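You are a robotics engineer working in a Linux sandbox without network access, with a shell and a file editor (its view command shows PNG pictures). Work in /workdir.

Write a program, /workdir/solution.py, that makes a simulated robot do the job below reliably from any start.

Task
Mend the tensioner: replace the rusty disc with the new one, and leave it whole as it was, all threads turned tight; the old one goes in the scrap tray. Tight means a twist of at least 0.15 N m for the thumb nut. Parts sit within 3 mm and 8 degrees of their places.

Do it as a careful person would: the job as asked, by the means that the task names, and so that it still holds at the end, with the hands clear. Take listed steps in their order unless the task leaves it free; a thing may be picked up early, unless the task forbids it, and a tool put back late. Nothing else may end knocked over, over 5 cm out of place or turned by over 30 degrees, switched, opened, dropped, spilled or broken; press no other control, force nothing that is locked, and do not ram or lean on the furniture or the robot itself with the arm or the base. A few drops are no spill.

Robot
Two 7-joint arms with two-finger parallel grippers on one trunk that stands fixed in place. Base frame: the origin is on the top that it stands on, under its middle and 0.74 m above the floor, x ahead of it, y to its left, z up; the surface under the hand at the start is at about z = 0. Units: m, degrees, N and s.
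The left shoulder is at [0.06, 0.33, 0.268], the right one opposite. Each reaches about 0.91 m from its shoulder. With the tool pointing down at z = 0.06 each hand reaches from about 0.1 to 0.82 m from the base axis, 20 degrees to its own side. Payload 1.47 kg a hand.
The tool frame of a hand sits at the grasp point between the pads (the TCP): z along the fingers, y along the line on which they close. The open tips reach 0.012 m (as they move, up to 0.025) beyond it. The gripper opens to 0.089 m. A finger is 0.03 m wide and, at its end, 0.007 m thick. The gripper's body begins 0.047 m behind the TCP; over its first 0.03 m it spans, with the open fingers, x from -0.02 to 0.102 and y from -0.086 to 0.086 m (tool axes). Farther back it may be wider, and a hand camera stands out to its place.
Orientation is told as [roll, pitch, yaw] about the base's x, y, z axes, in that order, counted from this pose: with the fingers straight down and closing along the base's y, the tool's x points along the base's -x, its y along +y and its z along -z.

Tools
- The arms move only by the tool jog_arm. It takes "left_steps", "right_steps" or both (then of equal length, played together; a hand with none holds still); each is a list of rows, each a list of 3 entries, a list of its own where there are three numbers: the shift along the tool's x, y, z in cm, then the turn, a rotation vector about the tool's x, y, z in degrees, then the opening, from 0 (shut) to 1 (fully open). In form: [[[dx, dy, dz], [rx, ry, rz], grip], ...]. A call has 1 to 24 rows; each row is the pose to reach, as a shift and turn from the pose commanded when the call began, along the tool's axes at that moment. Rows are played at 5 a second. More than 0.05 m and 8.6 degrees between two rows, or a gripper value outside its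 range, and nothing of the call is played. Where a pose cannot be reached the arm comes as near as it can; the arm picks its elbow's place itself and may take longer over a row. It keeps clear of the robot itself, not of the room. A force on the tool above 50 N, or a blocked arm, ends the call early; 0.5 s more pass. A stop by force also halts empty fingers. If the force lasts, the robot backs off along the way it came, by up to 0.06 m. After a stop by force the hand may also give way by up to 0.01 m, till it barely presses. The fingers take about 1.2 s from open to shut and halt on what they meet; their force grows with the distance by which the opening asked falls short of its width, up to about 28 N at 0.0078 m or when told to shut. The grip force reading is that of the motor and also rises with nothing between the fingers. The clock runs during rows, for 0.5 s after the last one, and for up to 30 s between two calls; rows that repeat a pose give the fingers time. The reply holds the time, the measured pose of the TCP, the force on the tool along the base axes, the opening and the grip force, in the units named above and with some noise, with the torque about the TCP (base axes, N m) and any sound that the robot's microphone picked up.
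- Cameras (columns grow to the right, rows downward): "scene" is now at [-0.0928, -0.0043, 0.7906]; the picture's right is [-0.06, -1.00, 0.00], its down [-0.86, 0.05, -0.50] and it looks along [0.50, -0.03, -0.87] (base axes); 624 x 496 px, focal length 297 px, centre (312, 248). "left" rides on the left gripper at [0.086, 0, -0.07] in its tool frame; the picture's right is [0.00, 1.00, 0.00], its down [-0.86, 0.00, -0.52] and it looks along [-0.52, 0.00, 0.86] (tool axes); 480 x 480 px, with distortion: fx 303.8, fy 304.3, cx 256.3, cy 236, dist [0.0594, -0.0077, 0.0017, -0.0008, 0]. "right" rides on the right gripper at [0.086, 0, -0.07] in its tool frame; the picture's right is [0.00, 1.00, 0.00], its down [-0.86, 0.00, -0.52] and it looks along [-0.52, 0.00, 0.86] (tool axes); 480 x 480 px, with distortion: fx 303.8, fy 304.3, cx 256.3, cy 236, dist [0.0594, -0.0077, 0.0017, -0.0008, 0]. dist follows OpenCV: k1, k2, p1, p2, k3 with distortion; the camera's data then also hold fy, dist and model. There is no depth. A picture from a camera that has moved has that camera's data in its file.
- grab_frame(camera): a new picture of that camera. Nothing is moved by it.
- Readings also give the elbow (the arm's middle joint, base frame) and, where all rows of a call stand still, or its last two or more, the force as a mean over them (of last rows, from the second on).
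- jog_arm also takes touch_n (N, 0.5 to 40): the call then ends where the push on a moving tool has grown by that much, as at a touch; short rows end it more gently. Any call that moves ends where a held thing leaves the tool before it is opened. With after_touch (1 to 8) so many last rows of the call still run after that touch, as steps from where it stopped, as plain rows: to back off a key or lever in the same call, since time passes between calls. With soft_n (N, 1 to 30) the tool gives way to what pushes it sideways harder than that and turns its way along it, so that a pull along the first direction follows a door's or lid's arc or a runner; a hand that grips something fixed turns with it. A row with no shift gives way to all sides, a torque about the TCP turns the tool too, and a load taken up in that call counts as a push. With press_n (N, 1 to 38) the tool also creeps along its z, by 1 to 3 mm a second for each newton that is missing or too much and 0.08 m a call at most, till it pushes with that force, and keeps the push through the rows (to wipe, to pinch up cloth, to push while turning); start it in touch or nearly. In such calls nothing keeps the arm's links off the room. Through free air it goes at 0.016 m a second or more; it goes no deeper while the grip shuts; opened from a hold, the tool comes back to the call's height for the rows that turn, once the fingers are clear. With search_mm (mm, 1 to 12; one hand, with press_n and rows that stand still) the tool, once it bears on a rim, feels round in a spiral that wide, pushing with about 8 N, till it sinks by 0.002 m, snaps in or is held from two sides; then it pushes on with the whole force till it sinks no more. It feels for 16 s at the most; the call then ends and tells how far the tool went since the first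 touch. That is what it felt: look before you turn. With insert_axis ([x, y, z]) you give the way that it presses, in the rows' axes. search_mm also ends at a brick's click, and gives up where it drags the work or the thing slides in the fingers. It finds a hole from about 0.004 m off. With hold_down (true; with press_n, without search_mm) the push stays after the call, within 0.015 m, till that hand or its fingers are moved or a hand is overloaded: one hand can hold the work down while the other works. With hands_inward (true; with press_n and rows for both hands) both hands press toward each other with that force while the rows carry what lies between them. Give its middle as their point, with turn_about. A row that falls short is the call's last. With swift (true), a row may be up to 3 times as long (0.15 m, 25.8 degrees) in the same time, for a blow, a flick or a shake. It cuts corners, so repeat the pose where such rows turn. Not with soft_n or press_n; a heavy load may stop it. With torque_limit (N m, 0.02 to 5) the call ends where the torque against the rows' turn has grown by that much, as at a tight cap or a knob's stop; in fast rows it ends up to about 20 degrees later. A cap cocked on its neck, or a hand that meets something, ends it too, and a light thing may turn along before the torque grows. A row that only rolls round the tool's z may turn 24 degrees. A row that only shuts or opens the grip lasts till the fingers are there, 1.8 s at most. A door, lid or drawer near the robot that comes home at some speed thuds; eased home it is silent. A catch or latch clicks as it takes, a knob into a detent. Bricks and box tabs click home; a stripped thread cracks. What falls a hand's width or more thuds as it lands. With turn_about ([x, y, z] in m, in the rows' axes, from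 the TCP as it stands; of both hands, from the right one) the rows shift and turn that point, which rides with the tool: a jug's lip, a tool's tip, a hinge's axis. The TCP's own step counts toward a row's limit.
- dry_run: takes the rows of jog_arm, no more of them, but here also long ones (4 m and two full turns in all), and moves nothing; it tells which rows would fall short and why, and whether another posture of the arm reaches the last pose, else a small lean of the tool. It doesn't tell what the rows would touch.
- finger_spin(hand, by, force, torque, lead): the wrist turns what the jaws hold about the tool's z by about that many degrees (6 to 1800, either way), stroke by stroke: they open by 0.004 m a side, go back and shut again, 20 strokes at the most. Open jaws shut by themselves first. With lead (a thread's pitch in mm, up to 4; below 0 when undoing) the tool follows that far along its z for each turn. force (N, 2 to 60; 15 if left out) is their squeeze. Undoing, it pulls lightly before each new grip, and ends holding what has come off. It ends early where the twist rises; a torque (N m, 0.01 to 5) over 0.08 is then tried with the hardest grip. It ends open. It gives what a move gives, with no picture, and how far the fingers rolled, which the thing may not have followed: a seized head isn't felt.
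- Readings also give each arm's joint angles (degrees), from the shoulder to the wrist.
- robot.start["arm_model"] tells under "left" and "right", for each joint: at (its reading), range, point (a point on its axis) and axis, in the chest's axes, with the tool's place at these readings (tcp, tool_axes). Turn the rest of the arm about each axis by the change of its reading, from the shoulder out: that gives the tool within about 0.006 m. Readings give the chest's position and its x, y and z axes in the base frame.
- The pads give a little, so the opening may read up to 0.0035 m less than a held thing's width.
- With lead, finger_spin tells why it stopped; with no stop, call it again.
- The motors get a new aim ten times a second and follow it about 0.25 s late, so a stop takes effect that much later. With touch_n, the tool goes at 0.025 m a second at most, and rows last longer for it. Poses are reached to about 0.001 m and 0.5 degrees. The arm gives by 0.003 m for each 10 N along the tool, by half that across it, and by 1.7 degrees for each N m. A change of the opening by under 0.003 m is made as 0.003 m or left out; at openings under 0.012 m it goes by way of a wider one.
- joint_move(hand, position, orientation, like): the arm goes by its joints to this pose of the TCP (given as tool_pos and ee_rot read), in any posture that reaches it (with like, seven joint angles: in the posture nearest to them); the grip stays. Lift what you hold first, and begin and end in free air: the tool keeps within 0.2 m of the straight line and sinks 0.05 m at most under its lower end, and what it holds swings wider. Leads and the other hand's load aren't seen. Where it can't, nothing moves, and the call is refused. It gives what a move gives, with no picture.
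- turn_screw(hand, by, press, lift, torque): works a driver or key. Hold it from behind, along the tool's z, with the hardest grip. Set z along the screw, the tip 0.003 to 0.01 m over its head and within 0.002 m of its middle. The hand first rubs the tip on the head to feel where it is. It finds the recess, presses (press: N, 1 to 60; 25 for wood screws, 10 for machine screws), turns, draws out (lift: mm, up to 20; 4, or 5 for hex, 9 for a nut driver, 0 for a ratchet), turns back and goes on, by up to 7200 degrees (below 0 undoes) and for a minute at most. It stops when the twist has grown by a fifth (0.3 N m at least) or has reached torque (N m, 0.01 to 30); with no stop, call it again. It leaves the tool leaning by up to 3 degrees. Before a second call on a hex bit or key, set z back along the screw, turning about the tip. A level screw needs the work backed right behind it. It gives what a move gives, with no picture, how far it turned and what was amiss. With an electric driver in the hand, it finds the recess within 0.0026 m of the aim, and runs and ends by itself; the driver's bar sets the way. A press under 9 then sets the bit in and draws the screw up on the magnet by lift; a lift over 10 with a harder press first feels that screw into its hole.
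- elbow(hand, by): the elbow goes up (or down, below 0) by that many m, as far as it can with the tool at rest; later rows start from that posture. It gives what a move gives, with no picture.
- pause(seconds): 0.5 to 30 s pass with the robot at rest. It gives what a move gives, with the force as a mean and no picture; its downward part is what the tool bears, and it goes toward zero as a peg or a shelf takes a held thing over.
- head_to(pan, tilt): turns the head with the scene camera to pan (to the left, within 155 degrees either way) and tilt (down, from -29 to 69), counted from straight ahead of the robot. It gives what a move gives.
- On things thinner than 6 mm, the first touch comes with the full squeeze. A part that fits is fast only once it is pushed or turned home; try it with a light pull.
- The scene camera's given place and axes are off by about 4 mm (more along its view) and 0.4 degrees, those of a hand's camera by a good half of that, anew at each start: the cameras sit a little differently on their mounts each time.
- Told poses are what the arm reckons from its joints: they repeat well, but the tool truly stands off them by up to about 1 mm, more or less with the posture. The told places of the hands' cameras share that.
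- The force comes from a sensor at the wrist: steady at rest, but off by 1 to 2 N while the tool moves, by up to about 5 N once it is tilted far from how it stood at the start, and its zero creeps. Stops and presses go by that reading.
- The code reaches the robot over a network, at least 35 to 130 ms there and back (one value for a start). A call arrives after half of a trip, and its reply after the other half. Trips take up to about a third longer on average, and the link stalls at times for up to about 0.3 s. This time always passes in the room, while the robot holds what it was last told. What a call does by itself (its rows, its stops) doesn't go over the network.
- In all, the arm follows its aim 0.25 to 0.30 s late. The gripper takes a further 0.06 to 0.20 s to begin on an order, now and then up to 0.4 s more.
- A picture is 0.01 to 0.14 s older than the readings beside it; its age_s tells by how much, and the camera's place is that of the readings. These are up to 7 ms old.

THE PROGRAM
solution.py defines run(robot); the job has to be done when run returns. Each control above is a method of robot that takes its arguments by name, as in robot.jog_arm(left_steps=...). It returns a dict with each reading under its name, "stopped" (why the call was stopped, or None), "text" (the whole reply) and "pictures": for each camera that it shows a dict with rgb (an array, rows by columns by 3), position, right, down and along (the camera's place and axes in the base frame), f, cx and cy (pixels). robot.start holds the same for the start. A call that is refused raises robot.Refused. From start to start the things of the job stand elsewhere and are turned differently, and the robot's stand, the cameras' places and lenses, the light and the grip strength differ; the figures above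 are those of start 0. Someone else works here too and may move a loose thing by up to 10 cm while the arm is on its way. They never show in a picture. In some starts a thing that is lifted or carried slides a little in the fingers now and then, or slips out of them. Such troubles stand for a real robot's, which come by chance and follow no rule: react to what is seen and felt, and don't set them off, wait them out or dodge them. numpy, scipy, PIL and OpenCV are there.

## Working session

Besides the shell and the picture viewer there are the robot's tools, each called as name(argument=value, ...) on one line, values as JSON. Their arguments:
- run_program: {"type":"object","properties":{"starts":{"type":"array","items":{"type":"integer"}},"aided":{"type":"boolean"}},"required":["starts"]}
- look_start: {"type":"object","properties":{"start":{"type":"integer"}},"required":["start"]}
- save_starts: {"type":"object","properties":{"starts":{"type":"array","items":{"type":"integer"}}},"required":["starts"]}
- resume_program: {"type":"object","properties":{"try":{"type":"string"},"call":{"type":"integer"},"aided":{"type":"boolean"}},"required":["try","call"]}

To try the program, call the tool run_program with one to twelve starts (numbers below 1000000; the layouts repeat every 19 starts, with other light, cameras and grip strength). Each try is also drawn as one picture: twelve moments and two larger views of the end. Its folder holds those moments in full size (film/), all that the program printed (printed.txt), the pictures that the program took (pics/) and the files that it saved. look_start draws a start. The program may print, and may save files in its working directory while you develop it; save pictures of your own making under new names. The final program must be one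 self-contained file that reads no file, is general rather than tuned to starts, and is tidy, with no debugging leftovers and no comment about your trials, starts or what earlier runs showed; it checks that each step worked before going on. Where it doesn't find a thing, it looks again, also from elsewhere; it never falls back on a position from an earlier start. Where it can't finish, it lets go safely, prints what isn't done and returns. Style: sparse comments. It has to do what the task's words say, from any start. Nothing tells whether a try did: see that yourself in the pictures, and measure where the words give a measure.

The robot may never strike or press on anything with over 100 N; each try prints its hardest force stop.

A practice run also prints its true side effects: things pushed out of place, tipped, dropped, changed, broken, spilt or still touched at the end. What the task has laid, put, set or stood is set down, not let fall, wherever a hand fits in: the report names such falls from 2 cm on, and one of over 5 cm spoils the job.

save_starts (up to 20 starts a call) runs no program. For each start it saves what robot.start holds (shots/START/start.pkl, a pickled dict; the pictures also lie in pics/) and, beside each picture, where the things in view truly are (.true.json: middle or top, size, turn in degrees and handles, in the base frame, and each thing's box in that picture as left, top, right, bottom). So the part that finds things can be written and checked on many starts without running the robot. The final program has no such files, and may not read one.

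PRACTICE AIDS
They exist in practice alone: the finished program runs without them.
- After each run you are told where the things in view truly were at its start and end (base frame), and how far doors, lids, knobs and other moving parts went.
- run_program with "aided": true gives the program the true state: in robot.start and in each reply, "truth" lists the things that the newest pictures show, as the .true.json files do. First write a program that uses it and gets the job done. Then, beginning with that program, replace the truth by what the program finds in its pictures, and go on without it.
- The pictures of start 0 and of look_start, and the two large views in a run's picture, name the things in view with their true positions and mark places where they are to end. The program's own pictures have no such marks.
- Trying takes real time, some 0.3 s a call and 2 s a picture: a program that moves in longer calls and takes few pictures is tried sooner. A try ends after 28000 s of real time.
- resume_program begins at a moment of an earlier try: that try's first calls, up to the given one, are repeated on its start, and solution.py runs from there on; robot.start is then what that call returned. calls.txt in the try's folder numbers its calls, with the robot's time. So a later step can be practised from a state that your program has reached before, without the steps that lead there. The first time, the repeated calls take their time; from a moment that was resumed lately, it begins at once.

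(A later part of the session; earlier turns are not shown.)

```bash
cd /workdir && cat src/a_vision.py src/b_models.py
```

```text
import numpy as np
import cv2
from scipy.optimize import least_squares
from scipy.spatial.transform import Rotation as Rot

MM = 0.001
UP = np.array([0.0, 0.0, 1.0])


def unit(v):
    return v / np.maximum(np.linalg.norm(v, axis=-1, keepdims=True), 1e-12)


def at(xy, z):
    return np.array([xy[0], xy[1], z], float)


def turned(yaw):
    return Rot.from_euler('z', yaw, degrees=True).as_matrix()


def sample(image, uv):
    """Bilinear samples at pixel places of any leading shape; zero outside."""
    flat = uv.reshape(-1, 2).astype(np.float32)
    n = len(flat)
    flat = np.concatenate([flat, np.zeros((-n % 256, 2), np.float32)]).reshape(-1, 256, 2)
    out = cv2.remap(image, flat, None, cv2.INTER_LINEAR)
    return out.reshape((-1,) + image.shape[2:])[:n].reshape(uv.shape[:-1] + image.shape[2:])


class Shot:
    """A picture with its camera, corrected by the measured error of the mount."""

    def __init__(self, pic, mount, white=1.0, gap=0.0888):
        self.pic, self.gap = pic, gap
        self.rgb = (pic['rgb'] / white).astype(np.float32)
        self.level = np.median(self.rgb[:270]) + 4
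        self.tone = np.sqrt(self.rgb + 4) * 16
        self.tensors = {}
        self.mount(mount)

    def mount(self, error):
        axes = np.array([self.pic['right'], self.pic['down'], self.pic['along']], float)
        self.eye = np.array(self.pic['position'], float) + error[:3] @ axes
        self.axes = Rot.from_rotvec(error[3:]).as_matrix() @ axes

    def project(self, points):
        p = self.pic
        c = (points - self.eye) @ self.axes.T
        depth = np.maximum(c[..., 2], 1e-3)
        x, y = np.clip(c[..., 0] / depth, -1.5, 1.5), np.clip(c[..., 1] / depth, -1.5, 1.5)
        k1, k2, p1, p2, k3 = p.get('dist', np.zeros(5))
        r = x * x + y * y
        g = 1 + r * (k1 + r * (k2 + r * k3))
        u = x * g + 2 * p1 * x * y + p2 * (r + 2 * x * x)
        v = y * g + 2 * p2 * x * y + p1 * (r + 2 * y * y)
        return np.stack([p['f'] * u + p['cx'], p.get('fy', p['f']) * v + p['cy']], -1)

    def sees(self, points):
        """Whether points lie in the picture and clear of the fingers."""
        u, v = np.moveaxis(self.project(points), -1, 0)
        rows, cols = self.rgb.shape[:2]
        clear = (v < self.pic['cy'] + 40) | (np.abs(u - self.pic['cx']) < 1200 * self.gap - 10)
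        return (u > 3) & (u < cols - 4) & (v > 3) & (v < rows - 4) & clear

    def colour(self, points):
        """Log of red over green, log of blue over green, and brightness against the table."""
        r, g, b = np.moveaxis(sample(self.rgb, self.project(points)) + 4, -1, 0)
        return np.log(r / g), np.log(b / g), (r + g + b) / 3 / self.level

    def trace(self, points, tangents):
        uv = self.project(points)
        t = unit(self.project(points + 1e-4 * tangents) - uv)
        return uv, np.stack([t[..., 1], -t[..., 0]], -1)

    def tensor(self, blur):
        """Edge direction as a doubled angle, near unit length wherever an edge is clear."""
        if blur not in self.tensors:
            image = cv2.GaussianBlur(self.tone, (0, 0), 0.8)
            gx, gy = (cv2.Sobel(image, cv2.CV_32F, *d, scale=1 / 8) for d in ((1, 0), (0, 1)))
            t = np.dstack([(gx * gx - gy * gy).sum(2), (2 * gx * gy).sum(2), (gx * gx + gy * gy).sum(2)])
            t = cv2.GaussianBlur(t, (0, 0), blur)
            self.tensors[blur] = t[..., :2] / (t[..., 2:] + 4 * np.median(t[..., 2]) + 12)
        return self.tensors[blur]

    def support(self, points, tangents, blur=0.6):
        """How well each outline point lies on an edge that runs its way: -1 to 1."""
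        uv, n = self.trace(points, tangents)
        t = sample(self.tensor(blur), uv)
        return t[..., 0] * (n[..., 0] ** 2 - n[..., 1] ** 2) + t[..., 1] * 2 * n[..., 0] * n[..., 1]

    def snap(self, points, tangents, span):
        """The edge next to each outline point: place, normal and weight."""
        uv, n = self.trace(points, tangents)
        s = np.arange(-span - 1, span + 1.01, 0.25)
        side = np.stack([-n[:, 1], n[:, 0]], -1)
        line = uv[:, None] + s[None, :, None] * n[:, None]
        profile = sum(sample(self.rgb, line + k * side[:, None]) for k in (-1, 0, 1)) / 3
        profile = cv2.GaussianBlur(profile, (0, 0), sigmaX=2, sigmaY=0.01)
        slope = np.linalg.norm(profile[:, 2:] - profile[:, :-2], axis=2) * 2
        s = s[1:-1]
        peak = np.zeros_like(slope)
        peak[:, 1:-1] = slope[:, 1:-1] * (slope[:, 1:-1] >= np.maximum(slope[:, :-2], slope[:, 2:]))
        peak *= np.abs(s) <= span
        k = np.clip(np.argmax(np.sqrt(peak) * np.exp(-0.5 * (s / span) ** 2), 1), 1, len(s) - 2)
        i = np.arange(len(k))
        a, b, c = slope[i, k - 1], slope[i, k], slope[i, k + 1]
        shift = s[k] + 0.125 * np.clip((a - c) / np.minimum(a - 2 * b + c, -1e-6), -1, 1)
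        inside = (uv > 6).all(1) & (uv < np.array(self.rgb.shape[1::-1]) - 6).all(1)
        return uv + shift[:, None] * n, n, inside * peak[i, k] ** 2 / (peak[i, k] ** 2 + 80)


def arcs(spec, foot, axis, eye):
    """Points and tangents on circles round an axis.

    Each row of spec is radius and height in mm, and the range of angles on both sides of the
    direction towards the eye.
    """
    r, h, phi = [], [], []
    for radius, height, start, end in spec:
        n = (end - start) // (8 if radius > 6 else 15)
        a = np.radians(start + (np.arange(n) + 0.5) * (end - start) / n)
        phi += [a, -a]
        r += [np.full(2 * n, radius * MM)]
        h += [np.full(2 * n, height * MM)]
    r, h, phi = (np.concatenate(v)[:, None] for v in (r, h, phi))
    foot, axis = np.asarray(foot, float)[..., None, :], np.asarray(axis, float)[..., None, :]
    side = unit(np.cross(axis, eye - foot))
    near = np.cross(side, axis)
    points = foot + h * axis + r * (np.cos(phi) * near + np.sin(phi) * side)
    return points, np.cos(phi) * side - np.sin(phi) * near


def fit(outlines, guess, spread, spans=(2.5, 1.5, 1.2)):
    """Fit parameters so that outlines(parameters), a list of (shot, points, tangents), lie on edges."""
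    guess, spread = np.array(guess, float), np.array(spread, float)
    x, eye = np.zeros(len(guess)), np.eye(len(guess))

    def pixels(x):
        return np.concatenate([shot.project(p) for shot, p, _ in outlines(guess + x * spread)])

    for span in spans:
        edges = [shot.snap(p, t, span) for shot, p, t in outlines(guess + x * spread)]
        uv, n, weight = (np.concatenate(v) for v in zip(*edges))
        now = pixels(x)
        off = ((now - uv) * n).sum(1)
        slopes = np.stack([((pixels(x + 0.01 * e) - now) * n).sum(1) * 100 for e in eye], 1)
        step = np.zeros(len(x))
        for scale in (span, span / 2, 0.5, 0.4, 0.4, 0.4):
            w = weight / (0.16 + (0.4 * (off + slopes @ step) / scale) ** 2)
            step = -np.linalg.solve(slopes.T @ (slopes * w[:, None]) + eye, slopes.T @ (w * off) + x)
        x += step
    return guess + x * spread


def grid(centre, half, step, z):
    d = np.arange(-half, half + step / 2, step)
    x, y = np.meshgrid(centre[0] + d, centre[1] + d)
    return np.stack([x.ravel(), y.ravel(), np.full(x.size, z)], -1)
def green(r, b, light):
    return (r < -0.11) & (r > -0.7) & (b < -0.06) & (light < 1.3)


def blue(r, b, light):
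    return (b > 0.35) & (r < -0.1)


def red(r, b, light):
    return (r > 0.55) & (b > -0.3)


def rust(r, b, light):
    return (r > 0.3) & (b < -0.2)


def brass(r, b, light):
    return (r - b > 0.65) & (r > -0.05)


def black(r, b, light):
    return (light < 0.42) & (np.abs(r) < 0.5) & (np.abs(r - b) < 0.65) & ~green(r, b, light)


def steel(r, b, light):
    return (np.abs(r) < 0.2) & (b < 0.2) & (b > -0.4) & (light > 0.35)


class Part:
    """A round part, in mm: seat is its foot's height on the post, tips the fingertips' over its foot.

    patch is where its colour shows; above, below and held are its outlines, as in arcs().
    """

    def __init__(self, name, radius, height, seat, tips, paint, patch, above, below=None, held=None):
        self.name, self.paint, self.patch = name, paint, patch
        self.radius, self.height, self.seat, self.tips = radius * MM, height * MM, seat * MM, tips * MM
        self.above, self.below, self.held = above, below or above, held or above

    def facing(self, foot, axis, eye):
        """The outline that an eye sees, with the foot and axis that it is drawn from."""
        if axis @ (eye - foot.reshape(-1, 3).mean(0)) < self.height / 2:
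            return self.below, foot + self.height * axis, -axis
        return self.above, foot, axis

    def outline(self, shot, foot, axis=UP, spec=None):
        usual, foot, axis = self.facing(foot, axis, shot.eye)
        return arcs(spec or usual, foot, axis, shot.eye)

    def score(self, shot, foot, axis=UP, spec=None, blur=0.6):
        edges = shot.support(*self.outline(shot, foot, axis, spec), blur).mean(-1)
        paint = self.paint(*shot.colour(self.outline(shot, foot, axis, self.patch)[0])).mean(-1)
        return edges - np.maximum(0.7 - paint, 0)

    def locate(self, shot, near, half, axis=UP, spec=None):
        """Its foot, at near's height and within half of it, and how well it matches there."""
        foot = np.array(near, float)
        for half, step, blur in ((half, 1.2 * MM, 1.2), (1.5 * MM, 0.3 * MM, 0.6)):
            feet = grid(foot, half, step, foot[2])
            foot = feet[np.argmax(self.score(shot, feet, axis, spec, blur))]
        xy = fit(lambda x: [(shot, *self.outline(shot, at(x, foot[2]), axis, spec))], foot[:2], [MM, MM], (1.5, 1.2))
        return at(xy, foot[2]), float(self.score(shot, foot, axis, spec))


DISC_FACE = [(10, 5, 0, 150)]
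DISC_BELOW = [(16, 3, 85, 180), (16, 0, 0, 85), (3.3, 5, 0, 180)]
LOWER = Part('lower disc', 16, 5, 45, 0, steel, [(10, 4, 0, 150)], [(16, 3, 85, 165), (16, 0.4, 0, 85)])
OLD = Part('rusty disc', 16, 5, 50, 0, rust, DISC_FACE,
           [(16, 5, 70, 180), (16, 2.3, 0, 70), (3.3, 5, 0, 180)], DISC_BELOW)
NEW = Part('new disc', 16, 5, 50, -4, steel, DISC_FACE, [(16, 5, 0, 180), (3.3, 5, 0, 180)], DISC_BELOW)
CUP = Part('spring cup', 12.5, 9, 55, 1.3, brass, [(12.5, 4.5, 0, 70)],
           above=[(12.4, 0.3, 0, 85), (12.4, 8.8, 80, 125), (10.3, 9, 0, 90)],
           below=[(12.4, 9, 0, 180), (3.3, 9, 0, 180), (12.4, 0.3, 0, 85)],
           held=[(12.4, 0.3, 0, 65), (10.3, 9, 0, 80), (12.4, 8.8, 0, 120)])
SPRING = Part('spring', 8.5, 20, 58, 7, steel, [(8.5, 12, 0, 60), (8.5, 16, 0, 60)],
              [(8.2, 19, 90, 180), (8.4, 17, 0, 60), (8.4, 13, 0, 60)])
RING = Part('number ring', 17.5, 9, 78, 1.2, black, [(17.5, 4.5, 0, 70)],
            above=[(17.2, 8.8, 85, 180), (17.3, 0.4, 0, 85)],
            held=[(17.2, 8.8, 125, 180), (17.3, 0.4, 0, 60)])
NUT = Part('thumb nut', 12, 12, 87, 2.2, steel, [(7.5, 12, 0, 180)],
           above=[(11.6, 12, 0, 180), (3.25, 12, 0, 180), (12, 0.7, 0, 80)],
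           held=[(11.6, 12, 0, 60), (11.6, 12, 120, 180), (3.25, 12, 0, 180), (12, 0.7, 0, 55)])
MENDED = [NEW, CUP, SPRING, RING, NUT]
POST_TOP = 96 * MM
PITCH = 1 * MM


def find_post(shot, near, half):
    """The post's place from the fixed lower disc's near edge, which stands out against the block."""
    xy, edge = np.array(near[:2], float), [(16, 45.3, 0, 80)]
    for half, step in ((half, MM), (1.2 * MM, 0.3 * MM)):
        feet = grid(xy, half, step, 0)
        outer, inner = (green(*shot.colour(arcs([(r, 45.3, 0, 80)], feet, UP, shot.eye)[0])).mean(-1)
                        for r in (17.5, 15.0))
        score = (shot.support(*arcs(edge, feet, UP, shot.eye)).mean(-1) + outer - inner) / 2
        xy = feet[np.argmax(score), :2]
    return fit(lambda x: [(shot, *arcs(edge, at(x, 0), UP, shot.eye))], xy, [MM, MM], (1.2, 1.0)), score.max()


def bare_table(shot, points):
    smooth = np.log(cv2.GaussianBlur(shot.rgb, (0, 0), 1.3) + 10)
    slope = np.sqrt(sum(cv2.Sobel(smooth, cv2.CV_32F, *d, scale=1 / 8) ** 2 for d in ((1, 0), (0, 1))).mean(2))
    uv = shot.project(points)
    r, g, b = np.moveaxis(sample(smooth, uv), -1, 0)
    light = np.exp(g) / (shot.level + 6)
    return (sample(slope, uv) < 0.035) & (np.abs(r - g) < 0.1) & (np.abs(b - g) < 0.1) & (light > 0.5)


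class Slab:
    """A coloured box on the table; sizes in mm."""

    def __init__(self, name, length, width, height, paint):
        self.name, self.paint = name, paint
        self.half, self.height = np.array([length, width]) * MM / 2, height * MM
        self.xy, self.yaw = None, 0.0

    def outside(self, points):
        """Distance from its edge, negative within."""
        local = (np.asarray(points)[..., :2] - self.xy) @ turned(self.yaw)[:2, :2]
        return (np.abs(local) - self.half).max(-1)

    def candidates(self, shot, near, half, count=1):
        """The best matches of its top face as (score, xy, yaw)."""
        step, reach = 2 * MM, 40
        points = grid(near, half + reach * step, step, self.height * 0.8)
        n = int(round(np.sqrt(len(points))))
        mask = (self.paint(*shot.colour(points)) & shot.sees(points)).reshape(n, n).astype(np.float32)
        offsets = grid((0, 0), reach * step, step, 0)
        best, yaws = np.zeros((n, n), np.float32), np.zeros((n, n))
        for yaw in range(0, 180, 4):
            out = (np.abs(offsets @ turned(yaw))[:, :2] - self.half).max(1).reshape(2 * reach + 1, -1)
            inside, border = (out < 0) & (out > -0.012), (out > 0.002) & (out < 0.014)
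            score = cv2.filter2D(mask, -1, inside / inside.sum() - border / border.sum())
            yaws[score > best] = yaw
            best = np.maximum(best, score)
        found, best = [], best.ravel()
        for _ in range(count):
            i = np.argmax(best)
            found.append((float(best[i]), points[i, :2], yaws.flat[i]))
            best[np.linalg.norm(points - points[i], axis=1) < 0.05] = 0
        return found

    def place(self, xy, yaw):
        self.xy, self.yaw = np.array(xy[:2], float), self.yaw + (yaw - self.yaw + 90) % 180 - 90
```

```bash
cd /workdir && cat src/c_arm.py src/d_table.py
```

```text
OPEN = 0.0888
DOWN = np.diag([-1.0, 1.0, -1.0])


class Trouble(Exception):
    """A step failed in a way that another go may mend."""


class Dropped(Trouble):
    pass


class GiveUp(Exception):
    pass


def attitude(yaw, lean=0.0):
    """Tool axes; a positive lean tips the hand's body away from its camera side."""
    return turned(yaw) @ Rot.from_euler('y', lean, degrees=True).as_matrix() @ DOWN


def reach(gap):
    """How far the fingertips stand beyond the TCP; they swing on links."""
    return np.sqrt(0.055 ** 2 - (gap / 2 - 0.0089) ** 2) - 0.030


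def hand_points(gap):
    """Points on the hand's lower surfaces, in the tool frame."""
    tip = reach(gap)
    profile = [(gap / 2, tip), (gap / 2 + 0.007, tip), (gap / 2 + 0.013, tip - 0.012), (gap / 2 + 0.02, tip - 0.028),
               (gap / 2 + 0.03, tip - 0.04), (gap / 2 + 0.04, -0.035), (0.075, -0.047)]
    points = [(x, s * y, z) for y, z in profile for s in (-1, 1) for x in np.linspace(-0.015, 0.015, 5)]
    points += [(x, y, -0.047) for x in np.linspace(-0.02, 0.102, 12) for y in np.linspace(-0.045, 0.045, 9)]
    points += [(0.055 * np.cos(a), 0.055 * np.sin(a), z) for a in np.radians(range(0, 360, 15))
               for z in (-0.085, -0.13, -0.18)]
    return np.array(points)


class Arm:
    """One arm; pos, rot and gap are what it was last told."""

    def __init__(self, robot, side):
        self.robot, self.side, self.reply = robot, side, robot.start
        self.model = robot.start['arm_model'][side]
        self.chest = np.array(robot.start['chest position'])
        self.pos, self.rot = self.measured()
        self.gap, self.width = OPEN, None

    def read(self, name):
        return np.array(self.reply[f'{self.side}_{name}'])

    def measured(self):
        return self.read('tool_pos'), Rot.from_euler('xyz', self.read('ee_rot'), degrees=True).as_matrix() @ DOWN

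    def bearing(self, xy):
        """Direction from the shoulder; the wrist turns from about 5 to 355 degrees beyond it."""
        d = np.asarray(xy)[:2] - (self.chest + self.model['point'][0])[:2]
        return np.degrees(np.arctan2(d[1], d[0]))

    @property
    def yaw(self):
        low = self.bearing(self.pos)
        return (np.degrees(np.arctan2(-self.rot[0, 1], self.rot[1, 1])) - low) % 360 + low

    @property
    def lean(self):
        return np.degrees(np.arctan2(self.rot[2, 0], -self.rot[2, 2]))

    def forward(self, joints):
        rot, shift = np.eye(3), np.zeros(3)
        for point, axis, zero, angle in zip(self.model['point'], self.model['axis'], self.model['at'], joints):
            turn = Rot.from_rotvec(unit(np.array(axis)) * np.radians(angle - zero)).as_matrix()
            rot, shift = rot @ turn, rot @ (point - turn @ point) + shift
        return rot @ self.model['tcp'] + shift + self.chest, rot @ np.array(self.model['tool_axes']).T

    def joints_for(self, pos, rot):
        """Joint angles with the elbow upright."""
        def misfit(joints):
            p, r = self.forward(joints)
            return np.r_[(p - pos) * 10, Rot.from_matrix(r.T @ rot).as_rotvec(), joints[2] * 0.01]

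        limits = np.array(self.model['range']).T + [[2], [-2]]
        return least_squares(misfit, [-self.bearing(pos), -15, 0, 130, 0, 60, -100], bounds=limits).x

    def swing(self, joints):
        pos, rot = self.forward(joints)
        angles = Rot.from_matrix(rot @ DOWN).as_euler('xyz', degrees=True)
        self.reply = self.robot.joint_move(hand=self.side, position=pos.tolist(), orientation=angles.tolist(),
                                           like=[float(q) for q in joints])
        self.pos, self.rot = self.measured() if self.reply['stopped'] else (pos, rot)
        return self.reply['stopped']

    def send(self, rows, pos, rot, **options):
        """Play rows that end at pos and rot; returns why they stopped short, if they did."""
        self.reply = self.robot.jog_arm(**{f'{self.side}_steps': rows}, **options)
        stopped = self.reply['stopped']
        if stopped and "on the row's line" in self.reply['text']:
            way = unit(pos - self.pos)
            self.pos = self.pos + way * (way @ (self.measured()[0] - self.pos))
        else:
            self.pos, self.rot = self.measured() if stopped or 'press_n' in options else (pos, rot)
        if self.width and self.read('finger_gap') < self.width - 4 * MM:
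            raise Dropped('it slipped from the fingers')
        return stopped

    def play(self, way, **options):
        for i in range(0, len(way), 20):
            rows = [[(self.rot.T @ (p - self.pos) * 100).tolist(),
                     Rot.from_matrix(self.rot.T @ r).as_rotvec(degrees=True).tolist(), self.gap / OPEN]
                    for p, r in way[i:i + 20]]
            stopped = self.send(rows, *way[i:i + 20][-1], **options)
            if stopped:
                return stopped
        return None

    def line(self, pos, yaw=None, lean=None, step=0.03, point=np.zeros(3)):
        """Poses that take a point of the tool frame straight to pos."""
        start = np.r_[self.pos + self.rot @ point, self.yaw, self.lean]
        change = np.r_[pos, start[3] if yaw is None else yaw, start[4] if lean is None else lean] - start
        n = int(max(np.linalg.norm(change[:3]) / step, np.linalg.norm(change[3:]) / 7)) + 1
        states = [start + change * (i + 1) / n for i in range(n)]
        return [(s[:3] - attitude(*s[3:]) @ point, attitude(*s[3:])) for s in states]

    def move(self, *target, **how):
        self.follow(self.line(*target, **how))

    def follow(self, way):
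        stopped = self.play(way + way[-1:])
        if stopped:
            raise Trouble(stopped)
        if np.linalg.norm(self.measured()[0] - self.pos) > 5 * MM:
            self.pos, self.rot = self.measured()
            raise Trouble('the arm fell short')

    def feel(self, pos, force=2.0, step=3 * MM, point=np.zeros(3)):
        """Go to pos slowly; returns whether something was touched on the way."""
        return bool(self.play(self.line(pos, step=step, point=point), touch_n=force))

    def roll(self, angle, advance=0.0, rate=24, **options):
        """Turn about the tool's z, clockwise seen from behind, and follow along it."""
        n = int(np.ceil(abs(angle) / rate))
        rows = [[[0, 0, advance * 100 * (i + 1) / n], [0, 0, angle * (i + 1) / n], self.gap / OPEN] for i in range(n)]
        return self.send(rows, self.pos + self.rot[:, 2] * advance, self.rot @ turned(angle), **options)

    def turn_to(self, yaw):
        if abs(yaw - self.yaw) > 0.5 and self.roll(self.yaw - yaw):
            raise Trouble(self.reply['stopped'])

    def press(self, force, **options):
        return self.send([[[0, 0, 0], [0, 0, 0], self.gap / OPEN]] * 4, self.pos, self.rot, press_n=force, **options)

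    def fingers(self, gap):
        self.width, self.gap = None, min(gap, OPEN)
        self.play([(self.pos, self.rot)])

    def grip(self, part):
        self.fingers(2 * part.radius - 0.0105)
        if abs(self.read('finger_gap') - 2 * part.radius + 0.5 * MM) > 2.5 * MM:
            raise Trouble(f'the fingers did not close on the {part.name}')
        self.width = float(self.read('finger_gap'))
class Table:
    """What stands where, as far as it has been seen."""

    CELL, MIDDLE, HALF = 2 * MM, (0.33, 0.03), 0.36

    def __init__(self):
        self.block = Slab('tensioner block', 100, 80, 25, green)
        self.holder = Slab('disc holder', 70, 70, 8, blue)
        self.tray = Slab('scrap tray', 100, 80, 18, red)
        self.stack = [LOWER, OLD, CUP, SPRING, RING, NUT]
        self.loose = {}
        self.cells = grid(self.MIDDLE, self.HALF, self.CELL, 0)
        self.shape = (int(round(np.sqrt(len(self.cells)))),) * 2
        self.free = self.clear = self.wall = None

    def lookup(self, image, points):
        return sample(image, (np.asarray(points)[..., :2] - self.cells[0, :2]) / self.CELL)

    def distance(self, mask):
        return cv2.distanceTransform(mask.reshape(self.shape).astype(np.uint8), cv2.DIST_L2, 5) * self.CELL

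    def chart(self, shots):
        """Map the bare table and, the first time, the things that are no part of the job."""
        seen = np.any([shot.sees(self.cells) for shot in shots], 0)
        bare = np.any([shot.sees(self.cells) & bare_table(shot, self.cells) for shot in shots], 0)
        _, labels, stats, _ = cv2.connectedComponentsWithStats((self.distance(bare) > 0.012).astype(np.uint8))
        wide = (labels > 0) & (stats[labels, cv2.CC_STAT_AREA] > 1000)
        bare = (self.distance(~wide) < 0.013).ravel()
        self.free = self.distance(bare)
        if self.clear is None:
            ours = np.any([slab.outside(self.cells) < 0.03 for slab in (self.block, self.holder, self.tray)], 0)
            other = seen & ~bare & ~ours
            self.clear = self.distance(~other)
            # The leaflet is the one wide thing beyond the block; it leans back.
            beyond = other & (self.cells[:, 0] > self.block.xy[0] + 0.05) & (np.abs(self.cells[:, 1] - 0.05) < 0.2)
            rows = beyond.reshape(self.shape).sum(0)
            front = self.cells[np.argmax(rows > 60), 0] if rows.max() > 60 else np.inf
            self.wall = front

    def floor(self, points):
        """Height of the flat surface that a part would rest on."""
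        inside = [slab.outside(points) < 0 for slab in (self.block, self.holder, self.tray)]
        return np.select(inside, [self.block.height, self.holder.height, 4 * MM], 0.0)

    def height(self, points, margin, skip=()):
        """An upper bound on the height of whatever stands within margin of the points."""
        xy = points[..., :2]
        other = self.lookup(self.clear, points) < margin + MM
        inside = np.abs(xy - self.MIDDLE).max(-1) < self.HALF - 0.01
        levels = [0.026 * (other & inside), 1.7 * (xy[..., 0] + margin - self.wall).clip(0, 0.16)]
        levels += [slab.height * (slab.outside(xy) < margin) for slab in (self.block, self.holder)]
        edge = self.tray.outside(xy)
        levels.append(np.where(edge > -0.008 - margin, self.tray.height, 4 * MM) * (edge < margin))
        columns = [(self.block.xy, 3 * MM, POST_TOP), (self.holder.xy, 9 * MM, 0.016), (self.holder.xy, 2 * MM, 0.025)]
        columns += [(self.block.xy, part.radius, part.seat + part.height) for part in self.stack if part not in skip]
        for part, (foot, axis) in self.loose.items():
            if part not in skip:
                middle, flat = foot + axis * part.height / 2, abs(axis[2]) > 0.9
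                columns.append((middle[:2], part.radius + (0 if flat else 4 * MM),
                                middle[2] + (part.height / 2 if flat else part.radius)))
        levels += [top * (np.linalg.norm(xy - place, axis=-1) < radius + margin) for place, radius, top in columns]
        return np.max(levels, 0)

    def room(self, points, margin, skip=()):
        return (points[..., 2] - self.height(points, margin, skip)).min(-1)
```

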